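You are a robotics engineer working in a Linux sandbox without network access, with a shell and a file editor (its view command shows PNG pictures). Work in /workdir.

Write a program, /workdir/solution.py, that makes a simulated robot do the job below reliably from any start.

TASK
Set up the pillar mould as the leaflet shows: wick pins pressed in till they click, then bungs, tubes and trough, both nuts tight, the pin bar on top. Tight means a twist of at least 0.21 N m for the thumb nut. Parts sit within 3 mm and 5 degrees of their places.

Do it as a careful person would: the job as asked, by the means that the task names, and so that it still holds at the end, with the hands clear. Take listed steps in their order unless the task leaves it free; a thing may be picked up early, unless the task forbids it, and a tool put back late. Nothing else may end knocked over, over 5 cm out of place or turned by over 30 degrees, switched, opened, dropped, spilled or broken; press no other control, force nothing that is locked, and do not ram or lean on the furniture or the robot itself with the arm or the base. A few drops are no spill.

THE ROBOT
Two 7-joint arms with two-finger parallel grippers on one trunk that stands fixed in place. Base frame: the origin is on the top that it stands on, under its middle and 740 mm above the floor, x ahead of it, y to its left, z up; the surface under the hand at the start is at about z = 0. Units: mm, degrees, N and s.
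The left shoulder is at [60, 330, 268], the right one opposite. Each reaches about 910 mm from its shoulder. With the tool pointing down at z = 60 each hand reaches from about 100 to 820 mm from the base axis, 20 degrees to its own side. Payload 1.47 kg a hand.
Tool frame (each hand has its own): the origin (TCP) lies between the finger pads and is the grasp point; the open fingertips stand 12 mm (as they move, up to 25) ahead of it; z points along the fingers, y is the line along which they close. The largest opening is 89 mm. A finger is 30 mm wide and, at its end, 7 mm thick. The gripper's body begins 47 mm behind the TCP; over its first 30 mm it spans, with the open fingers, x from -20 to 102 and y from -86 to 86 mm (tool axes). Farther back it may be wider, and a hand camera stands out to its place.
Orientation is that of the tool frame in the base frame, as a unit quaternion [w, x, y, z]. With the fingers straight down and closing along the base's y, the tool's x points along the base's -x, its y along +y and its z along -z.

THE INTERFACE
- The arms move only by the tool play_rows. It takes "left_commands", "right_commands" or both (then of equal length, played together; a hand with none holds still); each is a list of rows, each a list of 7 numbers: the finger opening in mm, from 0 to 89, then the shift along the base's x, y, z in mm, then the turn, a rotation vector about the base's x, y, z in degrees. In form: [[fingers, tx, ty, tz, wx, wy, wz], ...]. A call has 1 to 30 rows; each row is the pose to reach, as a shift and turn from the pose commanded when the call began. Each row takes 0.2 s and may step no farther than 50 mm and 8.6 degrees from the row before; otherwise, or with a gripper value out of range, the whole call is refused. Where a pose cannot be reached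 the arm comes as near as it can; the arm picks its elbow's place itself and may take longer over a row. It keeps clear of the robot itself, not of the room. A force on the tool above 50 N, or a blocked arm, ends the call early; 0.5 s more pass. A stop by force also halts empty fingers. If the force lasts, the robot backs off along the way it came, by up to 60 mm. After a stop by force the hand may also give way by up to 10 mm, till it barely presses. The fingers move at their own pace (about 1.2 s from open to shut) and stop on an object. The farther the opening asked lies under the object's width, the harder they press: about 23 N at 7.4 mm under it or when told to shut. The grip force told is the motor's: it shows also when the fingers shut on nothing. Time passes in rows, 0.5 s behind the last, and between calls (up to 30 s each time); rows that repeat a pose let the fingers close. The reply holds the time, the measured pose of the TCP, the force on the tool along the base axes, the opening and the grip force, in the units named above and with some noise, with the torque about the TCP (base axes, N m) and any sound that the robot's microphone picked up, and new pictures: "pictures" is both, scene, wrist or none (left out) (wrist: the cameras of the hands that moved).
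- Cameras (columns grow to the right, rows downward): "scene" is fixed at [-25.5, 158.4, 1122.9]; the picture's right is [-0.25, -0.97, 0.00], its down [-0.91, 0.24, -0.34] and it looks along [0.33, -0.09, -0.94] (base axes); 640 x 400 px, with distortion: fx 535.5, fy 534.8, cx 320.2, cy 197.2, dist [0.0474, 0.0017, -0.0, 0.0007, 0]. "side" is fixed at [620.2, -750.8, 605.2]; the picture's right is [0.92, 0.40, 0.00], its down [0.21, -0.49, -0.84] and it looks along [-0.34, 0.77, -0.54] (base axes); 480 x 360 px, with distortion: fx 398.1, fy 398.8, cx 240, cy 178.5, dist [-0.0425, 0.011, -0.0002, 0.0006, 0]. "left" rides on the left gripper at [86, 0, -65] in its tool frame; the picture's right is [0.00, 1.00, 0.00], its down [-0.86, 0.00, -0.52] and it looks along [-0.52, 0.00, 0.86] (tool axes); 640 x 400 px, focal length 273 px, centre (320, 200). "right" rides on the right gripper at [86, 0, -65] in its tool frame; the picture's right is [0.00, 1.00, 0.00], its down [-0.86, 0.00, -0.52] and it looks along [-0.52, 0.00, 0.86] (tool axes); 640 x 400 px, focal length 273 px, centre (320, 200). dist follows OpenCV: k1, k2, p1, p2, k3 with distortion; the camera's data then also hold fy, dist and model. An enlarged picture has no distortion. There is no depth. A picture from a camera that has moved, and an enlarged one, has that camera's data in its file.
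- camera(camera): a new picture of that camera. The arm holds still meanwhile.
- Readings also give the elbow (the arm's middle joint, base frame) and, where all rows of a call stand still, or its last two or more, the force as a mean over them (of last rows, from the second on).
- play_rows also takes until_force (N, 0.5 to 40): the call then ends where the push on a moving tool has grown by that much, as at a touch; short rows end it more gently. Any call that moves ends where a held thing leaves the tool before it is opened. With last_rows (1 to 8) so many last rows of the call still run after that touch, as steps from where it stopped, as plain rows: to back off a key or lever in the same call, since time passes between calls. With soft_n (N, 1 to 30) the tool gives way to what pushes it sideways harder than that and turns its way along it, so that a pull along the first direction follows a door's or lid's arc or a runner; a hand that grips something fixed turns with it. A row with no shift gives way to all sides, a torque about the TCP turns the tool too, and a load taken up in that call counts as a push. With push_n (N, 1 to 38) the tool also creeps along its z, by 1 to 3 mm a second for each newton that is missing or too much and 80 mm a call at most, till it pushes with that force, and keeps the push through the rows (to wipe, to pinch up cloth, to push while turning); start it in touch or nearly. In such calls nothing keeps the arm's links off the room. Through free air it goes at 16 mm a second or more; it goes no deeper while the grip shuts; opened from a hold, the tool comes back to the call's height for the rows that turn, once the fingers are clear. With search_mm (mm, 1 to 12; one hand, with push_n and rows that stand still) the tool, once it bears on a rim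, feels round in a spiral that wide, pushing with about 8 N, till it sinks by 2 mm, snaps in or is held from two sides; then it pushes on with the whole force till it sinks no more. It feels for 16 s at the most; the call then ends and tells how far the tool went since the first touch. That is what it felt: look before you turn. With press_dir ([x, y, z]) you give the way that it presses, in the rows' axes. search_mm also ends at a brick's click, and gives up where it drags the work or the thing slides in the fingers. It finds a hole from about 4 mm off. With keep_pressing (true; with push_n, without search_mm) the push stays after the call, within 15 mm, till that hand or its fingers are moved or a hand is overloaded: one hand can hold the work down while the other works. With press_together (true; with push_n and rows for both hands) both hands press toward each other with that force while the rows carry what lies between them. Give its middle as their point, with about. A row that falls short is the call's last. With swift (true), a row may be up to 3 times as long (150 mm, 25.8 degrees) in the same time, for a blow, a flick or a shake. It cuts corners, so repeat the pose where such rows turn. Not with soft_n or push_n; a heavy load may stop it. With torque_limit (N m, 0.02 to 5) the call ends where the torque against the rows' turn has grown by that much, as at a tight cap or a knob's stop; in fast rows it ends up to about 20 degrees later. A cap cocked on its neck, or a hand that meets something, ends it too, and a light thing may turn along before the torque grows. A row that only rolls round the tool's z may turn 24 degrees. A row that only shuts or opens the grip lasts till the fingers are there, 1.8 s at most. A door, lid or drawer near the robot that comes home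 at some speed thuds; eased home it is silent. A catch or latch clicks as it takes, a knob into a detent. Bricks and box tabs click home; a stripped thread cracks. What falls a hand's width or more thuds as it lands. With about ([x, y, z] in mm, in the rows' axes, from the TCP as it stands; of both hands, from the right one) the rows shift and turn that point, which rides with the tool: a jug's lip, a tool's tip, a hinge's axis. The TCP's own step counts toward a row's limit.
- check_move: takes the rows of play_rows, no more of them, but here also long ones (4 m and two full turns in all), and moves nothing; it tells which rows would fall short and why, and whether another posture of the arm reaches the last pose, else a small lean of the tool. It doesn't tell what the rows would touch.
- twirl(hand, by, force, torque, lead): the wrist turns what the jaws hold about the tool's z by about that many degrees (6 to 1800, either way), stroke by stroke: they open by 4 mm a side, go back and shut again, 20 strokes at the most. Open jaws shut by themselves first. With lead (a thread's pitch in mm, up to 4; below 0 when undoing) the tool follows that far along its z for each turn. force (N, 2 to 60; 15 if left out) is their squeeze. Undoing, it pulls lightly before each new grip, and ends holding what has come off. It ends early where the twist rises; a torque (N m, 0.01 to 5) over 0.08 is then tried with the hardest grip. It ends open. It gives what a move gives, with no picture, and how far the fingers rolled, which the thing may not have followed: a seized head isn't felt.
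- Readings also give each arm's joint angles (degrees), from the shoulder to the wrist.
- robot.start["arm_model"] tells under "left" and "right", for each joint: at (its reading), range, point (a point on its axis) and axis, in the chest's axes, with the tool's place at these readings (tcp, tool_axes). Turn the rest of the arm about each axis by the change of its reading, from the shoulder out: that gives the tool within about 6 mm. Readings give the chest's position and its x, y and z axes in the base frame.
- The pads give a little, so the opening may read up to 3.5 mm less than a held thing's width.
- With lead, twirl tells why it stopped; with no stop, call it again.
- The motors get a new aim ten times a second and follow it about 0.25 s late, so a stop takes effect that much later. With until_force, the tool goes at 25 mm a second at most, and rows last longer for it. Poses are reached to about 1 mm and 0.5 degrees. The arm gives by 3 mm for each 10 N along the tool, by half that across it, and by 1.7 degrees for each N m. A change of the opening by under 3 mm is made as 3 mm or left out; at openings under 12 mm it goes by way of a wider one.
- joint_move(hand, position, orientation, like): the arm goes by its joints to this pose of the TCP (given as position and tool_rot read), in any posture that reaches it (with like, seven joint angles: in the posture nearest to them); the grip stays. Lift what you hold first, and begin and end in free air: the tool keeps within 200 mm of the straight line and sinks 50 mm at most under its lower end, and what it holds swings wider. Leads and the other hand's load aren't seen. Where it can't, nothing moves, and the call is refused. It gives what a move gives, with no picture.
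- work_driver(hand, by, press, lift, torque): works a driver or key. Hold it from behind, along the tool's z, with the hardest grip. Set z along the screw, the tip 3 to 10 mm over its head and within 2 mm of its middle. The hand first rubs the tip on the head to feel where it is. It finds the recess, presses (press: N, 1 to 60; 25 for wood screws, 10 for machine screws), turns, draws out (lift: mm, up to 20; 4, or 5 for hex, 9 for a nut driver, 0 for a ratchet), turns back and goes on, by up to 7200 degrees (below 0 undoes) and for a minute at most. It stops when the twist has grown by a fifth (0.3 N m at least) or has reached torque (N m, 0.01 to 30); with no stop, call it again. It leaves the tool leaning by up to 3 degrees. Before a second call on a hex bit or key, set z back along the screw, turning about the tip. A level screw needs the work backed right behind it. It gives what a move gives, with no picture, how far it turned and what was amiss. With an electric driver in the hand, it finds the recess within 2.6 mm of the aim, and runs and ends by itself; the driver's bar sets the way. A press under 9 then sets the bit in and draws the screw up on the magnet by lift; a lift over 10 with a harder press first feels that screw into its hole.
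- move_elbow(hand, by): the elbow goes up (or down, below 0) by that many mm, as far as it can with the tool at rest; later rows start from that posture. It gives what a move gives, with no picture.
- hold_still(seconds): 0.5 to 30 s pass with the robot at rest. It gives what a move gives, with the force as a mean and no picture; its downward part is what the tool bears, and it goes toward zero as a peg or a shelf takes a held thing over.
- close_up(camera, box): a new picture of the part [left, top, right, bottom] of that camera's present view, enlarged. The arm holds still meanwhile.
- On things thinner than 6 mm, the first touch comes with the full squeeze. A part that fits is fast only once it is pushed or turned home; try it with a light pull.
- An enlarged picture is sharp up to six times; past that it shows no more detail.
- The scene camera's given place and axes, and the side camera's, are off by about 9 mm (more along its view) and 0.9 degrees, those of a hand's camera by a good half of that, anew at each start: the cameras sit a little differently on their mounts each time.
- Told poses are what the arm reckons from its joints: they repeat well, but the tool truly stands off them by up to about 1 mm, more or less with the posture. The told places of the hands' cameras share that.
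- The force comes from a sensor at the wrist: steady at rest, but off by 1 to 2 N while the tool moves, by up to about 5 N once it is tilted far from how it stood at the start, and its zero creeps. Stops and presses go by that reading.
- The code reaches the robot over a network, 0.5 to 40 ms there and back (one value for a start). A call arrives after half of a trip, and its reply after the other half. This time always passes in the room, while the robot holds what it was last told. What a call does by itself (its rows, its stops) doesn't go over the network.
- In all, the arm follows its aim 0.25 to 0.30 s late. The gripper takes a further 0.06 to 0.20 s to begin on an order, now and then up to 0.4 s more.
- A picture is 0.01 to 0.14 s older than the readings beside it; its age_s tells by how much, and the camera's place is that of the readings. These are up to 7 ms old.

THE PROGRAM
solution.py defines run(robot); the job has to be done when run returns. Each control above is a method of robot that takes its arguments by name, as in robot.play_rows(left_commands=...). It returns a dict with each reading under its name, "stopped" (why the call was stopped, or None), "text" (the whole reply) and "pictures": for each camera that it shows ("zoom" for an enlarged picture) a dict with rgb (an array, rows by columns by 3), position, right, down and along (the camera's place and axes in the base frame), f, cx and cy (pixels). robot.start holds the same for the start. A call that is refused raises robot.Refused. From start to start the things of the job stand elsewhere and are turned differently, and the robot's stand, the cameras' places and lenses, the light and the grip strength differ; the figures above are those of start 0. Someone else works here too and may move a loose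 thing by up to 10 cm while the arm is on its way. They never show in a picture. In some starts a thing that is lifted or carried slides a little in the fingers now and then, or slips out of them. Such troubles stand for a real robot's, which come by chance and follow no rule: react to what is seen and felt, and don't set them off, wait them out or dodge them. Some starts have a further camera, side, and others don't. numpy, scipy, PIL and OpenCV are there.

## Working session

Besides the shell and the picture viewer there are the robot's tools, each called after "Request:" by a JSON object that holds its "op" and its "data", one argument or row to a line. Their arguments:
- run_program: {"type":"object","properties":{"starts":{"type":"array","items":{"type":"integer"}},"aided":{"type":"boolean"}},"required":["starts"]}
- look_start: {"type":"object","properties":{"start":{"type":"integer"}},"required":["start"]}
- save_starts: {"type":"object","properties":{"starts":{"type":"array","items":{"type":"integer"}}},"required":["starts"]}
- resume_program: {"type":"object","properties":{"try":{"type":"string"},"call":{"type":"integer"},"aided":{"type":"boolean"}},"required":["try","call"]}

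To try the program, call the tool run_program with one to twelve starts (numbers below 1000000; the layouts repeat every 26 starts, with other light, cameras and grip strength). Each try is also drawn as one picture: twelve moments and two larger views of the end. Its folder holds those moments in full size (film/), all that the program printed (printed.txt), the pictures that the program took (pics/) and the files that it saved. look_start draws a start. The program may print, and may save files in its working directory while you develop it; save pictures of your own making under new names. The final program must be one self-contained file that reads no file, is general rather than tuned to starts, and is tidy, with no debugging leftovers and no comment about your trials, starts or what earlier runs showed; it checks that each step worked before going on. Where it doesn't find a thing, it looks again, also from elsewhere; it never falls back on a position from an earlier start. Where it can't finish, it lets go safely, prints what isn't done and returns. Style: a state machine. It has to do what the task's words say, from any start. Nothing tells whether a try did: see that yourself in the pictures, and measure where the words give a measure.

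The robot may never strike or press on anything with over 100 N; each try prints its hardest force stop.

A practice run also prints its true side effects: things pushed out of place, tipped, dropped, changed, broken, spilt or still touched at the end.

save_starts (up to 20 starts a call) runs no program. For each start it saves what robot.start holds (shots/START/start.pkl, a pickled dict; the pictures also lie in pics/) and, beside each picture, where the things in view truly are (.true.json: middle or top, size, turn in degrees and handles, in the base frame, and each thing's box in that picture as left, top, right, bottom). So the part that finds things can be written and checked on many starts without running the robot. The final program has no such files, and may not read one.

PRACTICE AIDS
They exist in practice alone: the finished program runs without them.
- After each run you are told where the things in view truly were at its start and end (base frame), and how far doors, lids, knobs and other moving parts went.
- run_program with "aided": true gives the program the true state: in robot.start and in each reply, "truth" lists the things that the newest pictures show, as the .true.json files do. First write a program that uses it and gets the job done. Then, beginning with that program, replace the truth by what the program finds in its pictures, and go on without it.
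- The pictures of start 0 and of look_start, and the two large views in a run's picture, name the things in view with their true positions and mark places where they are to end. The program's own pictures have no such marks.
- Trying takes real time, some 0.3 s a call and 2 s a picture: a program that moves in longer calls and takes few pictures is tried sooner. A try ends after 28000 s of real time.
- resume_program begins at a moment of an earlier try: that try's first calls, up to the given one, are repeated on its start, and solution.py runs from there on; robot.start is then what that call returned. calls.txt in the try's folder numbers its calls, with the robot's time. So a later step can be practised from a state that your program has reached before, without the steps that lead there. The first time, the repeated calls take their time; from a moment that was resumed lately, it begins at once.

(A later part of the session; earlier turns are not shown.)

View /workdir/m.png

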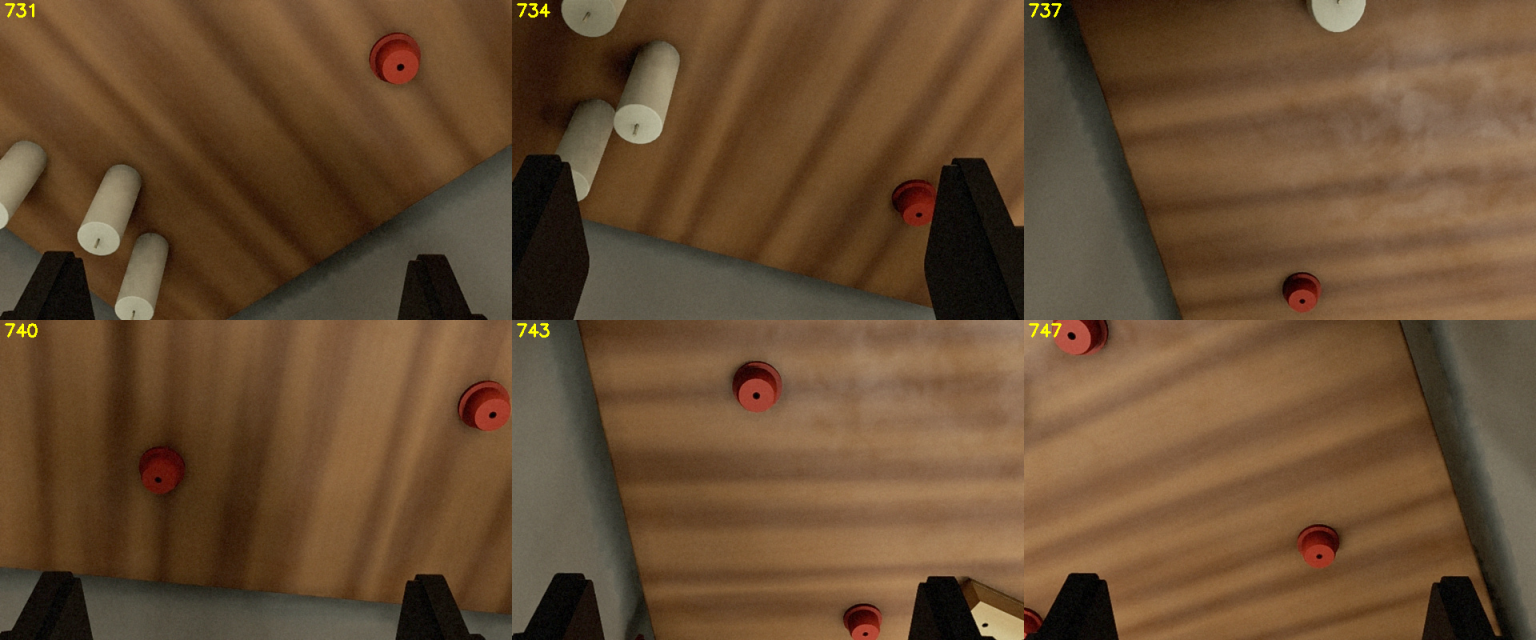

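```bash
cd /workdir && ls && wc -l src/*.py && cat build.sh mkfull.sh mkexp.sh
```

```text
b.sh
base.py
brief.sh
build.sh
dbg.py
dbg2.py
dev.py
dv.py
e1.py
e2.py
ed.py
exp.py
fallen.pkl
inject.txt
kin.py
last_exp.txt
lib.py
m.png
messy.pkl
messy_by_clock.pkl
mkexp.sh
mkfull.sh
mkmulti.sh
mont.py
mounts.pkl
o1.txt
o2.txt
p1.py
p1.txt
p2.py
p2.txt
p3.py
p4.py
pics
pincases.pkl
pinposes.pkl
pt.pkl
q1.png
q13.png
runs
shots
show.sh
snap.py
solution.py
src
src_v1
src_v2
src_v3
src_v4
src_v5
src_v5b
start0
t1.py
t10.py
t11.py
t12.py
t13.py
t14.py
t15.py
t16.py
t17.py
t18.py
t19.py
t2.py
t20.py
t21.py
t22.py
t23.py
t24.py
t25.py
t26.py
t27.py
t28.py
t29.py
t3.py
t30.py
t31.py
t32.py
t33.py
t34.py
t35.py
t36.py
t37.py
t38.py
t39.py
t4.py
t40.py
t41.py
t42.py
t43.py
t44.py
t45.py
t46.py
t47.py
t48.py
t49.py
t5.py
t50.py
t51.py
t52.py
t53.py
t54.py
t55.py
t56.py
t57.py
t58.py
t59.py
t6.py
t7.py
t8.py
t9.py
truth.py
until.txt
vis0.py
vv.py
x1.txt
   220 src/a_geometry.py
   152 src/b_view.py
   111 src/c_find.py
   190 src/c_pose.py
   194 src/d_arm.py
   384 src/e_room.py
   216 src/e_upright.py
   687 src/f_job.py
  2154 total
#!/bin/bash
# build.sh [snapshot.pkl]  -> solution.py with the debugging harness;  build.sh final -> clean
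cd /workdir; cat src/[a-z]_*.py > solution.py
[ "$1" = final ] && exit
cat dbg2.py >> solution.py
python3 -c "import sys; print('RESUME =', repr(open(sys.argv[1],'rb').read()) if len(sys.argv)>1 else None)" $1 >> solution.py
#!/bin/bash
# mkfull.sh < body : an experiment from the start; body defines exp(job)
./build.sh; cat until.txt >> solution.py; tee last_exp.txt >> solution.py; cat >> solution.py <<'F'
def run(robot):
    job=Job(Spy(robot)); exp(job); log('END real %.0f'%(_t.time()-job.robot.t0))
F
#!/bin/bash
# mkexp.sh snapshot.pkl < body : an experiment on top of the program; body defines exp(job)
./build.sh $1; cat until.txt >> solution.py; tee last_exp.txt >> solution.py; cat >> solution.py <<'F'
def run(robot):
    job=Job(Spy(robot)); restore(job,_p.loads(RESUME)); exp(job)
F
```

```bash
cd /workdir && cat src/f_job.py
```

```text
# ---------------------------------------------------------------- the job

NUDGES = sorted(((x, y, 0.0) for x in np.arange(-4.5, 4.6, 1.5) for y in (-1.5, 0.0, 1.5)), key=lambda one: np.hypot(one[0], 1.4 * one[1]))
PIN_NUDGES = sorted(product(np.arange(-8, 8.1, 2), (-1.7, 0.0, 1.7), [0.0]), key=lambda one: np.hypot(one[0], 2.2 * one[1]))
LONG_NUDGES = sorted(((x, y, yaw) for x in (0.0, -1.5, 1.5) for y in (0.0, -1.5, 1.5) for yaw in (0.0, -0.6, 0.6)),
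                     key=lambda one: np.linalg.norm(np.multiply(one, [1, 1, 2.4])))
PRESSES = ((7, 0, 0), (12, 0, 0), (15, 0, 0), (16, 0, -2), (16, 0, 2), (18, 0, 4), (18, 0, -4), (20, 0, -6), (20, 0, 0), (20, 0, 6),
           (22, 2, 0), (22, -2, 0))
TURNS = {PIN: lambda slot: -abs(slot), TUBE: lambda slot: -slot}    # the order in which the places are filled
FEEDS = {PIN: (10, 3), BUNG: (132, 2), TUBE: (12, 6), TROUGH: (101, 4), NUT: (112, 3), BAR: (118, 2.5)}    # lowest foot, and force
THROUGH = {BUNG: 135.5, TUBE: 19, TROUGH: 109, NUT: 122, BAR: 125}    # with its foot under this height a part is on


class Job:
    """The state machine: each state is a method that returns the next one."""

    def __init__(self, robot):
        self.robot, self.ear = robot, Ear()
        self.left, self.right = self.hands = Hand(robot, "left", self.ear), Hand(robot, "right", self.ear)
        self.room = Room(self.hands)
        self.planner = Rescuer(self.room, [])
        self.hand = self.kind = self.slot = self.plan = self.hold = self.target = self.lost = self.found = None
        self.parked, self.tries, self.pressed = set(), Counter(), Counter()
        self.nudges = {kind: cycle(LONG_NUDGES) for kind in (TROUGH, BAR)}

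    def run(self):
        state = self.survey
        while state:
            try:
                state = state()
            except Slipped:
                state = self.recover
            except (Stuck, self.robot.Refused) as reason:
                print("Stopped:", reason)
                state = None
        self.withdraw()

    def count(self, step, most):
        """Counts the tries at a step, and gives up after too many."""
        self.tries[step] += 1
        if self.tries[step] > most:
            raise Stuck(f"{step} did not work")

    def doubtful_pins(self):
        """The places of the pins on the mould, as long as not all of them have been heard to be home."""
        slots = [slot for kind, slot in self.room.fitted if kind is PIN]
        if self.ear.home >= len(slots):
            self.pressed.clear()
            return []
        return sorted(slots, key=lambda slot: (self.pressed[slot], abs(slot - self.slot)))

    # ------------------------------------------------------------ getting about

    def travel(self, hand, place, tool):
        """Takes the hand to a pose at carrying height or over it, with the other arm out of the way."""
        other = self.right if hand is self.left else self.left
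        if other not in self.parked:
            self.park(other)
        self.parked.discard(hand)
        return self.go(hand, place, tool)

    def go(self, hand, place, tool):
        """Rises, draws out to where the arm can swing, swings, and goes in to the pose; False where it falls short."""
        self.leg(hand, hand.move, at(hand.aim, max(hand.aim[2], CARRY_HEIGHT)), hand.aim_tool)
        if apart(hand.aim, place) > 60 or np.linalg.norm(turn_of(tool @ hand.aim_tool.T)) > 20:
            here, there = self.room.staging(hand, hand.aim, hand.aim_tool), self.room.staging(hand, place, tool)
            if there is None:
                return False
            if here is not None:
                self.leg(hand, hand.move, here, hand.aim_tool)
            ways = np.linspace(hand.joints, hand.posture(there, tool), 10)[1:-1]
            if not (all(self.room.arm_is_clear(hand, way) for way in ways) and self.leg(hand, hand.swing, there, tool)
                    or self.room.admits_way(hand, poses_between(hand.aim, hand.aim_tool, there, tool))
                    and hand.reaches([there], tool) and self.leg(hand, hand.move, there, tool)):
                angle = -20 * hand.side
                self.leg(hand, hand.swing, at(hand.shoulder + 330 * heading(angle), CARRY_HEIGHT + 20), attitude(angle + 180))
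                if not self.leg(hand, hand.swing, there, tool):
                    return False
        return self.leg(hand, hand.move, place, tool)

    def leg(self, hand, move, place, tool):
        arrived = hand.is_at(place, tool) or move(place, tool)
        if not arrived and hand.stopped:
            self.count("keeping the arms clear", 2)
        return arrived

    def park(self, hand):
        self.go(hand, *self.room.outlook(hand, 70, lean=0))
        self.parked.add(hand)

    def withdraw(self):
        for hand in self.hands:
            try:
                if hand.loaded:
                    hand.loaded = False
                    hand.feel(at(hand.aim, 25), force=3)
                    hand.grip(self.kind.opening)
                if hand not in self.parked:
                    self.park(hand)
            except (Stuck, self.robot.Refused) as reason:
                print("Stopped:", reason)
        missing = [f"{kind.name} at {slot:+.0f}" for kind in ORDER for slot in kind.slots if (kind, slot) not in self.room.fitted]
        missing += ["a pin is not clicked in"] * bool(self.doubtful_pins())
        print("Not done: " + ", ".join(missing) if missing else "The mould is set up.")

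    # ------------------------------------------------------------ looking

    def look_round(self, hand, angles):
        views = []
        for outward in angles:
            self.go(hand, *self.room.outlook(hand, outward, 330 if outward < -60 else 380))
            views.append(hand.look())
            if hand is self.left and not self.room.base:
                self.room.edge = max(self.room.edge, table_edge(views) - 12)
        hand.wood = np.median([view.wood[:2] for view in views], axis=0)
        for view in views:
            view.wood[:2] = hand.wood
        return views

    def overview(self):
        """Pictures of the whole table."""
        views = []
        for hand in self.hands:
            self.travel(hand, *self.room.outlook(hand, 70))
            views += self.look_round(hand, (70, 28, -15, -42, -75))
        return views

    def go_round(self, place):
        """Takes an open hand to three poses that look at this place, and yields it at each."""
        hand, poses = self.planner.vantages(place)
        for pose in poses:
            if self.travel(hand, *pose):
                if hand.opening < 70:
                    hand.grip(70)
                yield hand

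    def view_round(self, place, span):
        """Enlarged pictures of a place from three sides."""
        return [hand.look(place, span) for hand in self.go_round(place)]

    def calibrate(self, hand, earlier):
        """Fits the camera's mount and the base's pose to the sockets, seen from five sides."""
        base, views = self.room.base, []
        middle = base.point(min(SOCKETS[1:-1], key=lambda along: apart(base.point(along), hand.shoulder)))
        for way, z, lean in ((180, 280, 0), (80, 175, 0), (180, 175, -25), (280, 175, 0), (240, 132, 0)):
            tool = attitude(hand.azimuth(middle) + way, lean)
            if not views:
                self.travel(hand, at(middle, z), tool)
            hand.move(at(middle, max(z, 175)), tool)
            if z >= 175 or hand.feel(at(middle, z)):
                views.append(hand.look(at(middle, BASE.marks.z), 0.46 * (z + 70)))
        hand.move(at(middle, CARRY_HEIGHT))
        for slack in (22, 3):
            sightings = [(view, [(along, view.project(centre)) for along, centre in find_marks(view, base, BASE.marks, slack)])
                         for view in views]
            if sum(bool(pixels) for _, pixels in sightings) < 3:
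                raise Stuck("the base's sockets cannot be made out")
            hand.mount, base, misfit = adjust(sightings, base, hand.mount)
        if misfit > 1.0:
            raise Stuck("the views of the base's sockets disagree")
        self.room.base = Thing(base.centre, base.yaw, BASE)
        for view in earlier:
            view.set_mount(hand.mount)

    def take_stock(self, views):
        """Notes where the loose things are that these views show."""
        room = self.room
        centre, half = np.array([300.0, room.edge - 625, 0.0]), (380, 640)
        if not room.leaflet:
            behind = Pose(room.base.centre + [170, 0, 0], 90.0)
            room.leaflet = next((pose for pose in search(LEAFLET, views, behind.centre, (65, 110)) if abs(pose.yaw - 90) < 15), behind)
        room.loose = [thing for thing in room.loose if thing.kind is PIN or isinstance(thing, Fallen) or thing.centre[2]]
        for kind in (TROUGH, BAR, BLOCK, TUBE, BUNG, NUT):
            wanted = 1 if kind is BLOCK else room.missing(kind)
            for pose in self.unclaimed(search(kind, views, centre, half), kind)[:wanted]:
                if kind is BLOCK and room.block:
                    self.shift(room.block, pose)
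                elif kind is BLOCK:
                    room.block = Thing(pose.centre, pose.yaw, BLOCK)
                    room.loose += [Thing(pose.point(along, PIN_FOOT), pose.yaw, PIN) for along in BLOCK.marks.places]
                else:
                    room.loose.append(Thing(pose.centre, pose.yaw, kind))

    def unclaimed(self, poses, kind, known_as=None):
        """Those of the poses that no other known thing accounts for."""
        others = [other for other in self.room.standing() if other is not known_as and (kind is not BLOCK or other.kind not in (PIN, BLOCK))]
        return [pose for pose in poses
                if all(other.outline_distance(pose.centre) > 6 or other.point(z=other.kind.height)[2] < pose.centre[2] + 6 for other in others)]

    def shift(self, thing, pose):
        """Takes a new pose for a thing; the block's pins go with it."""
        yaw = thing.yaw + wrap(pose.yaw - thing.yaw, 180)
        if thing is self.room.block:
            for pin in (other for other in self.room.loose if other.kind is PIN and not isinstance(other, Fallen)):
                along = (pin.centre - thing.centre) @ heading(thing.yaw)
                pin.centre, pin.yaw = Pose(pose.centre, yaw).point(along, PIN_FOOT), yaw
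        thing.centre, thing.yaw = pose.centre, yaw

    def sight(self, thing):
        """Looks for the thing round its known place, and notes where it is; False where it doesn't show."""
        view = self.hand.look(thing.point(z=thing.kind.height), 125 + thing.kind.length / 3)
        poses = self.unclaimed(search(thing.kind, [view], thing.centre, 115, 0.4), thing.kind, thing)
        for pose in poses:
            if apart(pose.centre, thing.centre) < 9 and abs(wrap(pose.yaw - thing.yaw, 180)) < 6:
                return True
        if poses:
            self.shift(thing, poses[0])
        return bool(poses)

    def gauge(self, pose, marks, near, slack):
        """The pose as its marks round the place near give it, or None."""
        span = 1.6 * marks.radius + slack + (8 if len(marks.places) == 1 else 50)
        return measure(self.hand.look(at(near, pose.centre[2] + marks.z), span), pose, marks, slack)

    def mould_marks(self):
        """The marks that show on the mould before the present part is on."""
        free = tuple(slot for slot in SOCKETS if (self.kind, slot) not in self.room.fitted or self.kind is PIN)
        if self.kind in (PIN, BUNG, TUBE):
            return replace(FLANGES if self.kind is TUBE else BASE.marks, places=free)
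        if self.kind is TROUGH:
            return Marks(SOCKETS, TUBE.seat + TUBE.height, TUBE.marks.radius, dark)
        return replace(TROUGH.marks, z=TROUGH.seat + TROUGH.marks.z, shade=dark)

    def check_base(self):
        """Measures where the base stands now; where its marks don't show, it is taken to be where it was."""
        hand, base, marks = self.hand, self.room.base, self.mould_marks()
        pose = self.gauge(base, marks, base.point(np.clip(self.slot, -100, 100)), 6)
        if not pose:
            if self.kind is NUT:    # from over a stud the fingers may hide the trough
                hand.move(at(hand.aim, 240))
                hand.move(at(base.point(self.slot / 5), 240))
            view = hand.look()
            moved = [Pose(pose.centre, base.yaw + wrap(pose.yaw - base.yaw, 180)) for pose in search(BASE, [view], base.centre, 115, 0.3)[:1]]
            pose = next(filter(None, (measure(view, guess, marks, slack) for guess, slack in zip([base] + moved, (6, 16)))), base)
        base.centre, base.yaw = pose.centre, pose.yaw

    def leads(self, kind, place):
        """Places to look for a lost thing: where it was, where the whole table shows its like, and ever farther round."""
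        yield place
        centre, half = np.array([300.0, self.room.edge - 615, 0.0]), (380, 640)
        poses = []
        if kind is not PIN:
            views = self.overview()
            for like in (kind, LYING_TUBE) if kind is TUBE else (kind,):
                poses += search(like, views, centre, half, 0.25)[:len(kind.slots) + 3]
        yield from sorted((pose.centre for pose in poses if not self.room.accounts_for(Thing(pose.centre, pose.yaw, kind))), key=lambda lead: apart(lead, place))
        for radius, count in ((190, 6), (380, 10)):
            for lead in place + radius * heading(np.arange(count) * 360 / count):
                if (np.abs(lead - centre)[:2] < half).all():
                    yield lead

    def examine(self, kind, place):
        """The thing of this kind round the place that is not yet accounted for, as two rounds of pictures show it, or None."""
        def found(centre, half, strictness):
            views = self.view_round(centre, 0.6 * half + 0.4 * max(kind.length, kind.height) + 20)
            return [thing for thing in locate(kind, views, centre, half, strictness) if not self.room.accounts_for(thing)]

        likely = found(at(place, 12), 130, 0.85 if kind in FLANKS else 0.55)
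        return next((thing for lead in likely[:2] for thing in found(lead.middle(), 45, 1.0)), None)

    def pointing(self, pin):
        """The way that a lying pin points, from close pictures of both its ends: the longer, the surer."""
        ends = [(pin.middle() + way * PIN.height / 2 * pin.axis, way * pin.axis) for way in (1, -1)]
        return sum((outward * pointedness(hand.look(end, 20), end, outward) / 2
                    for hand in self.go_round(pin.middle()) for end, outward in ends), np.zeros(3))

    def lose(self, kind, place, pointing=np.zeros(3)):
        self.lost = kind, at(place, 0), pointing
        return self.hunt

    def doubt(self, thing):
        """Forgets a thing that is not as it was taken to be, and sets out to find it again."""
        self.room.loose.remove(thing)
        return self.lose(thing.kind, thing.middle(), thing.axis * thing.sure if isinstance(thing, Fallen) else np.zeros(3))
< truncated lines 275-397 >
...     hand.move(edge)
        if side is not None:
            hand.grip(0)
            hand.move(edge + 11 * side)
            hand.feel(hand.aim - 20 * UP, force=3, step=2)
            hand.wipe(25 * side, 6)
        hand.move(at(hand.aim, CARRY_HEIGHT))
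        return self.doubt(bar)

    def between_fingers(self, place):
        """Where the fingers have pushed this place as they closed."""
        closing = self.hand.tool[:, 1]
        return place - closing * ((place - self.hand.place) @ closing)

    def lift(self):
        hand, thing = self.hand, self.plan.thing
        pose = Pose(self.between_fingers(thing.centre), thing.yaw)
        pose = self.kind.marks and self.gauge(pose, self.kind.marks, pose.centre, 3) or pose
        self.hold = Pose(hand.tool.T @ (pose.centre - hand.place), pose.yaw - yaw_of(hand.tool))
        self.room.loose.remove(thing)
        hand.loaded = True
        high, over, grip = grasp_path(thing, hand.aim_tool)
        hand.move(hand.aim + over - grip, step=10)
        column = min(COLUMNS, key=thing.outline_distance)
        if self.kind.long and thing.outline_distance(column) < 115:    # a shoulder bulges over its column's foot
            hand.move(over + 0.6 * (high - over))
            aside = (115 - thing.outline_distance(column)) * unit(thing.centre - column)
            hand.move(hand.aim + aside)
            high += aside
        hand.move(high)
        return self.set_down if self.plan.spot else self.carry

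    def take_up(self):
        """Grips a fallen thing where it lies, and lifts it."""
        plan, hand, thing = self.plan, self.hand, self.plan.thing
        tool, high = attitude(plan.yaw, plan.lean), at(plan.grip, CARRY_HEIGHT)
        self.refuse()
        hand.grip(plan.opening)
        if not (self.travel(hand, high, tool) and hand.reaches([plan.grip], tool)):
            return self.choose
        known = min((other for other in self.room.loose if other.kind is thing.kind), key=lambda other: apart(other.middle(), thing.middle()))
        if hand.feel(plan.grip + 25 * UP, tool):
            hand.feel(plan.grip - 1.5 * UP, tool, 3, 2)
        if hand.place[2] < plan.grip[2] + 4:
            if hand.touched and thing.kind is PIN:
                hand.move(hand.aim - 2 * UP)    # else the fingertips ride up over the pin
            hand.grip(max(thing.kind.gap - 14, 0))
            if hand.opening + 2.5 < hand.gap < thing.kind.width + 3:
                self.hold = Pose(hand.tool.T @ (thing.centre - hand.place) * [1, 0, 1])
                self.room.loose.remove(known)
                hand.loaded = True
                hand.move(hand.aim + 30 * UP, step=10)
                hand.move(at(high, plan.height or CARRY_HEIGHT))
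                self.slot = self.slot if plan.spot else plan.slot
                return self.stand if plan.spot else self.carry
            hand.grip(plan.opening)
        hand.move(at(hand.aim, CARRY_HEIGHT))
        return self.doubt(known)

    def stand(self):
        """Lowers the thing that was taken up till it meets its rest, lets it settle, and goes to see how it stands."""
        plan, hand = self.plan, self.hand
        tool = attitude(plan.end_yaw, plan.end_lean)
        if not (plan.height and hand.reaches([at(plan.drop, plan.height)], tool) and hand.move(at(plan.drop, plan.height), tool, 20)):
            self.travel(hand, at(plan.drop, CARRY_HEIGHT), tool)
        if hand.feel(at(hand.aim, plan.drop[2] + 25)):
            hand.feel(at(hand.aim, plan.drop[2] + (0.5 if self.kind is PIN else -8)), force=2.5, step=2)
        place = hand.place + plan.spot.middle() - plan.drop
        hand.grip(plan.opening + 6)
        hand.move(hand.aim + 40 * UP, step=10)
        hand.move(at(hand.aim, CARRY_HEIGHT))
        return self.lose(self.kind, place, plan.thing.sure * plan.spot.axis if self.kind is PIN else np.zeros(3))

    def shove(self):
        """Moves a thing toward the open with the shut fingers, and goes to see where it is then."""
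        plan, hand = self.plan, self.hand
        tool = attitude(plan.yaw, plan.lean)
        self.refuse()
        hand.grip(0)
        if not (self.travel(hand, at(plan.start, CARRY_HEIGHT), tool) and hand.reaches([plan.start, plan.start + plan.stroke], tool)):
            return self.choose
        if hand.feel(plan.start + 25 * UP, tool):
            hand.feel(plan.start - (8 if plan.on_top else 1) * UP, tool, 3, 2)
        if hand.place[2] < plan.start[2] + 12:
            if hand.touched and plan.on_top:
                hand.wipe(plan.stroke, 5)
            else:
                hand.feel(hand.aim + plan.stroke, force=6, step=4)
        hand.move(at(hand.aim, CARRY_HEIGHT))
        return self.doubt(plan.thing)

    def held(self):
        """Where the thing in the hand is."""
        return Pose(self.hand.place + self.hand.tool @ self.hold.centre, yaw_of(self.hand.tool) + self.hold.yaw)

    def has_slid(self):
        """Whether the held thing's marks show that it has moved in the fingers."""
        pose = self.held()
        seen = self.gauge(pose, self.kind.marks, pose.centre, 6)
        return not seen or apart(seen.centre, pose.centre) > 1.3 or abs(wrap(seen.yaw - pose.yaw)) > 0.6

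    def set_down(self):
        """Stands the held thing on the table: on the spot that was planned, where it came from, or on another free one."""
        plan, hand = self.plan, self.hand
        known = [(spot, yaw) for spot, yaw in ((plan.spot, plan.end_yaw), (plan.thing, plan.yaw)) if spot and not spot.centre[2]]
        for spot, yaw in chain(known, islice(self.planner.landings(hand, plan.thing, plan.end_lean), 0, 40, 8)):
            tool = attitude(yaw, plan.end_lean)
            high, over, grip = grasp_path(spot, tool)
            if self.travel(hand, high, tool) and hand.reaches([over, grip], tool):
                if hand.feel(over + 20 * UP):
                    hand.feel(at(over, (spot.centre - tool @ self.hold.centre)[2] - 4), force=3, step=2)
                if hand.touched and self.held().centre[2] < 26:
                    thing = Thing(at(self.held().centre, 0), self.held().yaw, self.kind)
                    self.room.loose.append(thing)
                    hand.grip(self.kind.opening)
                    hand.move(at(hand.aim, hand.aim[2] + over[2] - grip[2]))
                    hand.move(high)
                    return self.doubt(thing) if self.kind is PIN else self.choose
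                hand.move(high)
            self.planner.refused.append((hand, plan.lean, spot.centre, yaw))
        raise Stuck(f"the {self.kind.name} cannot be set down")

    def over_slot(self, foot):
        """The pose of the tool that holds the part over its place with its foot at this height."""
        yaw = self.plan.end_yaw
        if self.kind.long:
            yaw += wrap(self.target.yaw - self.hold.yaw - yaw, 180)
        tool = attitude(yaw, self.plan.end_lean)
        return at(self.target.centre, foot) - tool @ self.hold.centre, tool

    def carry(self):
        """Takes the part over its place, and measures that place afresh."""
        hand, kind, base = self.hand, self.kind, self.room.base
        self.target = self.room.seated(kind, self.slot, 0.0)
        place, tool = self.over_slot(kind.above)
        asides = [way * (100 + kind.width / 2) * heading(base.yaw + 90) * kind.long for way in (1, -1)]
        asides.sort(key=lambda aside: apart(base.centre + aside, self.plan.thing.centre))
        if not any(self.travel(hand, at(place + aside, CARRY_HEIGHT), tool) for aside in asides):
            raise Stuck("the mould is out of reach")
        if not kind.long:
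            hand.feel(at(place, max(place[2], 190)), tool)
        if kind is not PIN and self.has_slid():
            return self.set_down
        self.check_base()
        self.target = self.room.seated(kind, self.slot, 0.0)
        return self.insert if kind is PIN else self.feed

    def lower(self, nudge):
        """Lowers the part over its place, shifted and turned by this nudge, till it touches; gives the height of its foot."""
        hand, kind, (along, across, yaw) = self.hand, self.kind, nudge
        place, level = self.over_slot(kind.above)
        top, tool = Pose(place, yaw_of(level)).point(along, 0, across), turn([0, 0, yaw]) @ level
        bottom, force = FEEDS[kind]
        hand.move(at(top, hand.aim[2]), tool)
        if hand.feel(top, tool):
            hand.move(top, tool)
            if kind is not TUBE or hand.feel(top - (kind.above - bottom - 26) * UP, tool, force):
                hand.feel(top - (kind.above - bottom) * UP, tool, force, 2)
        return self.held().centre[2]

    def back_off(self):
        """Raises the part clear of what it has met."""
        foot = self.held().centre[2]
        self.hand.move(self.hand.aim + (14 if foot > self.kind.above - 2 else self.kind.above - foot) * UP, step=15)

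    def feed(self):
        """Lowers the part into its place, feeling round for it where it meets an edge."""
        hand, kind = self.hand, self.kind
        if kind.long:
            place, level = self.over_slot(kind.above)
            hand.move(at(place, hand.aim[2]), level)
        for nudge in islice(self.nudges.get(kind, NUDGES), len(LONG_NUDGES)):
            if THROUGH[kind] < self.lower(nudge) < kind.above and kind is NUT:
                hand.wipe(np.zeros(3), 9, search_mm=4)
            if self.held().centre[2] < THROUGH[kind]:
                return self.tighten if kind is NUT else self.let_go
            self.back_off()
            if self.has_slid():
                break
        hand.move(at(hand.aim, CARRY_HEIGHT))
        return self.set_down

    def insert(self):
        """Feels for the socket with the pin's foot, and presses the pin home only where it stands in it."""
        self.ear.last = None
        for sounded, nudge in enumerate([PIN_NUDGES[0], *PIN_NUDGES]):
            if SOCKET.height - 4 < self.lower(nudge) < SOCKET.height - 0.3:
                self.hand.wipe(np.zeros(3), 8)    # a light push slides it down the socket's funnel
            foot = self.held().centre[2]
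            if self.ear.last == "snap" or BASE.height + 0.6 < foot < SOCKET.height - 4 and (self.press() or sounded):
                return self.let_go
            self.back_off()
            self.hand.loaded = True
            if not sounded or min(abs(foot - BASE.height), abs(foot - SOCKET.height)) > 1.2:
                self.sound_out_pin()
        self.hand.move(at(self.hand.aim, CARRY_HEIGHT))
        return self.set_down

    def sound_out_pin(self):
        """Finds how far the held pin stands out of the fingers by touching the base with it."""
        hand = self.hand
        start = hand.aim
        beside = start + 20 * heading(self.room.base.yaw + 90)
        hand.feel(beside + 8 * UP)
        if not hand.feel(beside - (self.held().centre[2] + 4) * UP, force=3, step=2.5):
            self.hold.centre = self.hold.centre + hand.tool.T @ UP * (BASE.height - self.held().centre[2])
        hand.move(at(beside, self.over_slot(PIN.above)[0][2]))

    def press(self):
        """Presses the pin home, rocking it about its foot where it stands askew; True once it has clicked."""
        hand, foot = self.hand, at(self.target.centre, PIN.seat)
        tool = self.over_slot(PIN.seat)[1]
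        hand.loaded = False
        for force, *angles in PRESSES:
            if not (any(angles) and (BAR, 0.0) in self.room.fitted):
                rock = turn(np.array(angles) @ heading(yaw_of(tool) + np.array([0, 90])))
                hand.push(foot - rock @ tool @ self.hold.centre, rock @ tool, force)
            if self.ear.last == "snap":
                return True
        return False

    def tighten(self):
        hand = self.hand
        hand.grip(NUT.opening - 4)
        hand.move(at(hand.aim, 159))
        for _ in range(12):
            hand.twirl(by=720, force=15, torque=0.3, lead=1.5)
            if "rose to the torque" in hand.text:
                return self.let_go
            if hand.gap < NUT.gap / 2:
                return self.lose(NUT, hand.place)
            hand.move(at(hand.aim, max(hand.aim[2], 153.5)))
        raise Stuck("the nut does not tighten")

    def let_go(self):
        hand, kind = self.hand, self.kind
        if hand.opening < kind.gap + 8:
            hand.grip(kind.opening)
        self.room.fitted.add((kind, self.slot))
        hand.move(at(hand.aim, max(hand.aim[2] + 20, 190)), step=20)
        seat = self.room.seated(kind, self.slot)
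        marks = replace(FLANGES, places=MIDDLE, z=FLANGES.z - BUNG.seat) if kind is BUNG else kind.marks
        marks = replace(marks, shade=dark) if kind is TROUGH else marks
        seen = seat if kind is PIN else self.gauge(seat, marks, seat.centre, 8)
        hand.move(at(hand.aim, CARRY_HEIGHT))
        if seen and apart(seen.centre, seat.centre) < 4 or kind is NUT:
            return self.choose
        self.room.fitted.remove((kind, self.slot))
        return self.lose(kind, seat.centre)

    def reseat(self):
        """Takes hold of the pin that is likeliest to have sprung out, to press it home again."""
        self.kind, self.slot = PIN, self.doubtful_pins()[0]
        self.pressed[self.slot] += 1
        self.count(f"pressing the pin at {self.slot:+.0f} home", 12)
        pin = self.target = self.room.seated(PIN, self.slot)
        plan = self.plan = self.planner.on_mould(pin)
        hand, tool = plan.hand, attitude(plan.yaw)
        self.hand = hand
        tops = [kind.seat + kind.height + 4 for kind, slot in self.room.fitted if kind.long or kind is TUBE]
        grip = at(pin.centre, max(PIN.seat + PIN.tip, *tops, 0) + finger_reach(PIN.gap))
        self.travel(hand, at(grip, CARRY_HEIGHT), tool)
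        hand.grip(PIN.opening + 10)
        hand.feel(at(grip, 185))
        hand.feel(grip, force=3, step=3)
        self.ear.last = None
        hand.grip(0)
        self.hold = Pose(hand.tool.T @ (pin.centre - hand.place))
        if hand.gap < PIN.gap / 2:
            self.room.fitted.remove((PIN, self.slot))
            hand.grip(PIN.opening)
            return self.lose(PIN, pin.centre)
        self.press()
        return self.let_go

    def recover(self):
        """After a slip: checks whether the thing has dropped into its place or back into its hole, or else looks for it."""
        hand, kind, origin, place = self.hand, self.kind, self.plan.thing, self.held().centre
        print(f"The {kind.name} slipped out of the fingers.")
        hand.grip(kind.opening)
        if kind is not NUT and not self.plan.spot and apart(place, self.room.base.point(self.slot)) < 10:
            return self.let_go
        hand.move(at(hand.aim, CARRY_HEIGHT))
        if kind is PIN and not isinstance(origin, Fallen) and apart(place, origin.centre) < 10:
            self.room.loose.append(origin)
            return self.choose
        return self.lose(kind, place)


def run(robot):
    Job(robot).run()
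```

```bash
cd /workdir && sed -n 272,400p src/f_job.py
```

```text
        """Forgets a thing that is not as it was taken to be, and sets out to find it again."""
        self.room.loose.remove(thing)
        return self.lose(thing.kind, thing.middle(), thing.axis * thing.sure if isinstance(thing, Fallen) else np.zeros(3))

    # ------------------------------------------------------------ states

    def survey(self):
        seen = {self.right: self.look_round(self.right, (-15, 28, 70))}
        self.parked.add(self.right)
        seen[self.left] = self.look_round(self.left, (-15, 28, 70, -42, -75))
        poses = search(BASE, sum(seen.values(), []), np.array([330.0, 0.0, 0.0]), (300, 600))
        if not poses:
            raise Stuck("the mould's base is not to be seen")
        self.room.base = Thing(poses[0].centre, poses[0].yaw, BASE)
        self.calibrate(self.left, seen[self.left])
        self.room.edge = table_edge(seen[self.left])
        self.park(self.left)
        self.parked.discard(self.right)
        seen[self.right] += self.look_round(self.right, (-42, -75))
        self.calibrate(self.right, seen[self.right])
        self.take_stock(sum(seen.values(), []))
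        return self.choose

    def look_again(self):
        self.take_stock(self.overview())
        return self.lose(self.kind, self.room.base.centre) if self.room.missing(self.kind) else self.choose

    def hunt(self):
        """Finds a lost thing, and notes how it lies or that it has dropped into its place."""
        room, (kind, place, pointing) = self.room, self.lost
        thing = self.found = next(filter(None, (self.examine(kind, lead) for lead in self.leads(kind, place))), None)
        if thing:
            slot = min(kind.slots, key=lambda slot: apart(thing.middle(), room.base.point(slot)))
            miss = thing.middle() - room.seated(kind, slot).middle()
            if kind not in (PIN, NUT) and not isinstance(thing, Fallen) and np.hypot(*miss[:2]) < 8 and (abs(miss[2]) < 3 or kind is BUNG):
                room.fitted.add((kind, slot))
            elif kind is PIN and isinstance(thing, Fallen):
                room.loose.append(room.settled(thing, pointing + self.pointing(thing)))
            else:
                room.loose.append(thing)
        return self.choose

    def choose(self):
        room, planner = self.room, self.planner
        if any(self.pressed[slot] < 3 for slot in self.doubtful_pins()):
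            return self.reseat
        todo = [(kind, slot) for kind in ORDER for slot in sorted(kind.slots, key=TURNS.get(kind)) if (kind, slot) not in room.fitted]
        if not todo:
            return None
        self.kind, self.slot = todo[0]
        self.count(f"fitting the {self.kind.name} at {self.slot:+.0f}", 24)
        self.plan = next(filter(None, self.plans()), None)
        if not self.plan:
            self.count(f"finding a {self.kind.name} within reach for {self.slot:+.0f}", 2)
            return self.look_again
        self.hand, self.kind = self.plan.hand, self.plan.thing.kind
        return {Rescue: self.take_up, Shove: self.shove}.get(type(self.plan), self.approach)

    def plans(self):
        """What may be done next, the most pressing first."""
        planner = self.planner
        for thing in self.room.loose:
            if isinstance(thing, Fallen):
                yield planner.rescue(thing) or planner.clear_round(thing) or planner.shove(thing)
        yield planner.make_room(self.kind) or planner.plan(self.kind, self.slot)
        yield from (planner.shove(thing) for thing in self.room.loose if thing.kind is self.kind is not PIN and not isinstance(thing, Fallen))

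    def approach(self):
        plan, hand = self.plan, self.hand
        tool = attitude(plan.yaw, plan.lean)
        if not self.travel(hand, grasp_path(plan.thing, tool)[0], tool):
            return self.refuse()
        hand.grip(plan.thing.kind.opening)
        shown = self.room.block if self.kind is PIN else plan.thing
        before = shown.centre
        if not self.sight(shown) and shown is not self.found:
            return self.look_again if self.kind is PIN else self.doubt(shown)
        if shown.centre is not before:
            return self.choose
        return self.grasp

    def refuse(self):
        """Rules out the present plan for the future: the arm cannot follow it, or it is to be tried only once."""
        self.planner.refused.append((self.hand, self.plan.lean, self.plan.thing.middle(), self.plan.yaw))
        return self.choose

    def grasp(self):
        plan, hand, kind, thing = self.plan, self.hand, self.kind, self.plan.thing
        tool = attitude(plan.yaw, plan.lean)
        backs = -np.sign(plan.lean) * np.outer((0, 5, 10), heading(plan.yaw))    # the arm keeps its distance from its own column
        back = next((back for back in backs if hand.reaches(grasp_path(thing, tool) + back, tool)), None)
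        if back is None:
            return self.refuse()
        high, over, grip = grasp_path(thing, tool) + back
        shown, empty = self.room.block if kind is PIN else thing, False
        if hand.feel(over, tool):
            pose = self.gauge(shown, shown.kind.marks, thing.centre, 11 if shown.kind.long else 8)
            if pose or kind is BAR and thing is self.found:
                self.shift(shown, pose or thing)
                if kind.long:
                    tool = attitude(plan.yaw + wrap(thing.yaw - plan.yaw, 180), plan.lean)
                high, over, grip = grasp_path(thing, tool) + back
                if hand.feel(over, tool) and hand.feel(grip, tool, 3, 3):
                    hand.grip(max(kind.gap - 14, 0))
                    if abs(hand.gap - kind.gap) < 2.8:
                        return self.lift if pose or hand.gap > BAR.height + 1 else self.roll_over
                    empty = True
                    hand.grip(kind.opening)
        hindered = "out of reach" in hand.text or "was blocked" in hand.text
        hand.move(at(hand.aim, max(hand.aim[2], over[2])))
        hand.move(high)
        self.refuse()
        return self.doubt(thing) if empty or kind is not PIN and not hindered else self.choose

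    def roll_over(self):
        """Tips the bar, which lies on its side, over by its top edge; where there is no room for that, first takes it elsewhere."""
        plan, hand, bar = self.plan, self.hand, self.plan.thing
        bar.centre, bar.yaw = self.between_fingers(bar.centre), yaw_of(hand.tool)
        side = self.planner.rolling_side(bar, hand.aim_tool, bar)
        if side is None:
            for plan.spot, plan.end_yaw in self.planner.landings(hand, bar, plan.lean):
                if self.planner.rolling_side(plan.spot, attitude(plan.end_yaw, plan.lean), bar) is not None:
                    return self.lift
        edge = hand.aim + 25 * UP
        hand.grip(BAR.opening)
        hand.move(edge)
        if side is not None:
            hand.grip(0)
            hand.move(edge + 11 * side)
```

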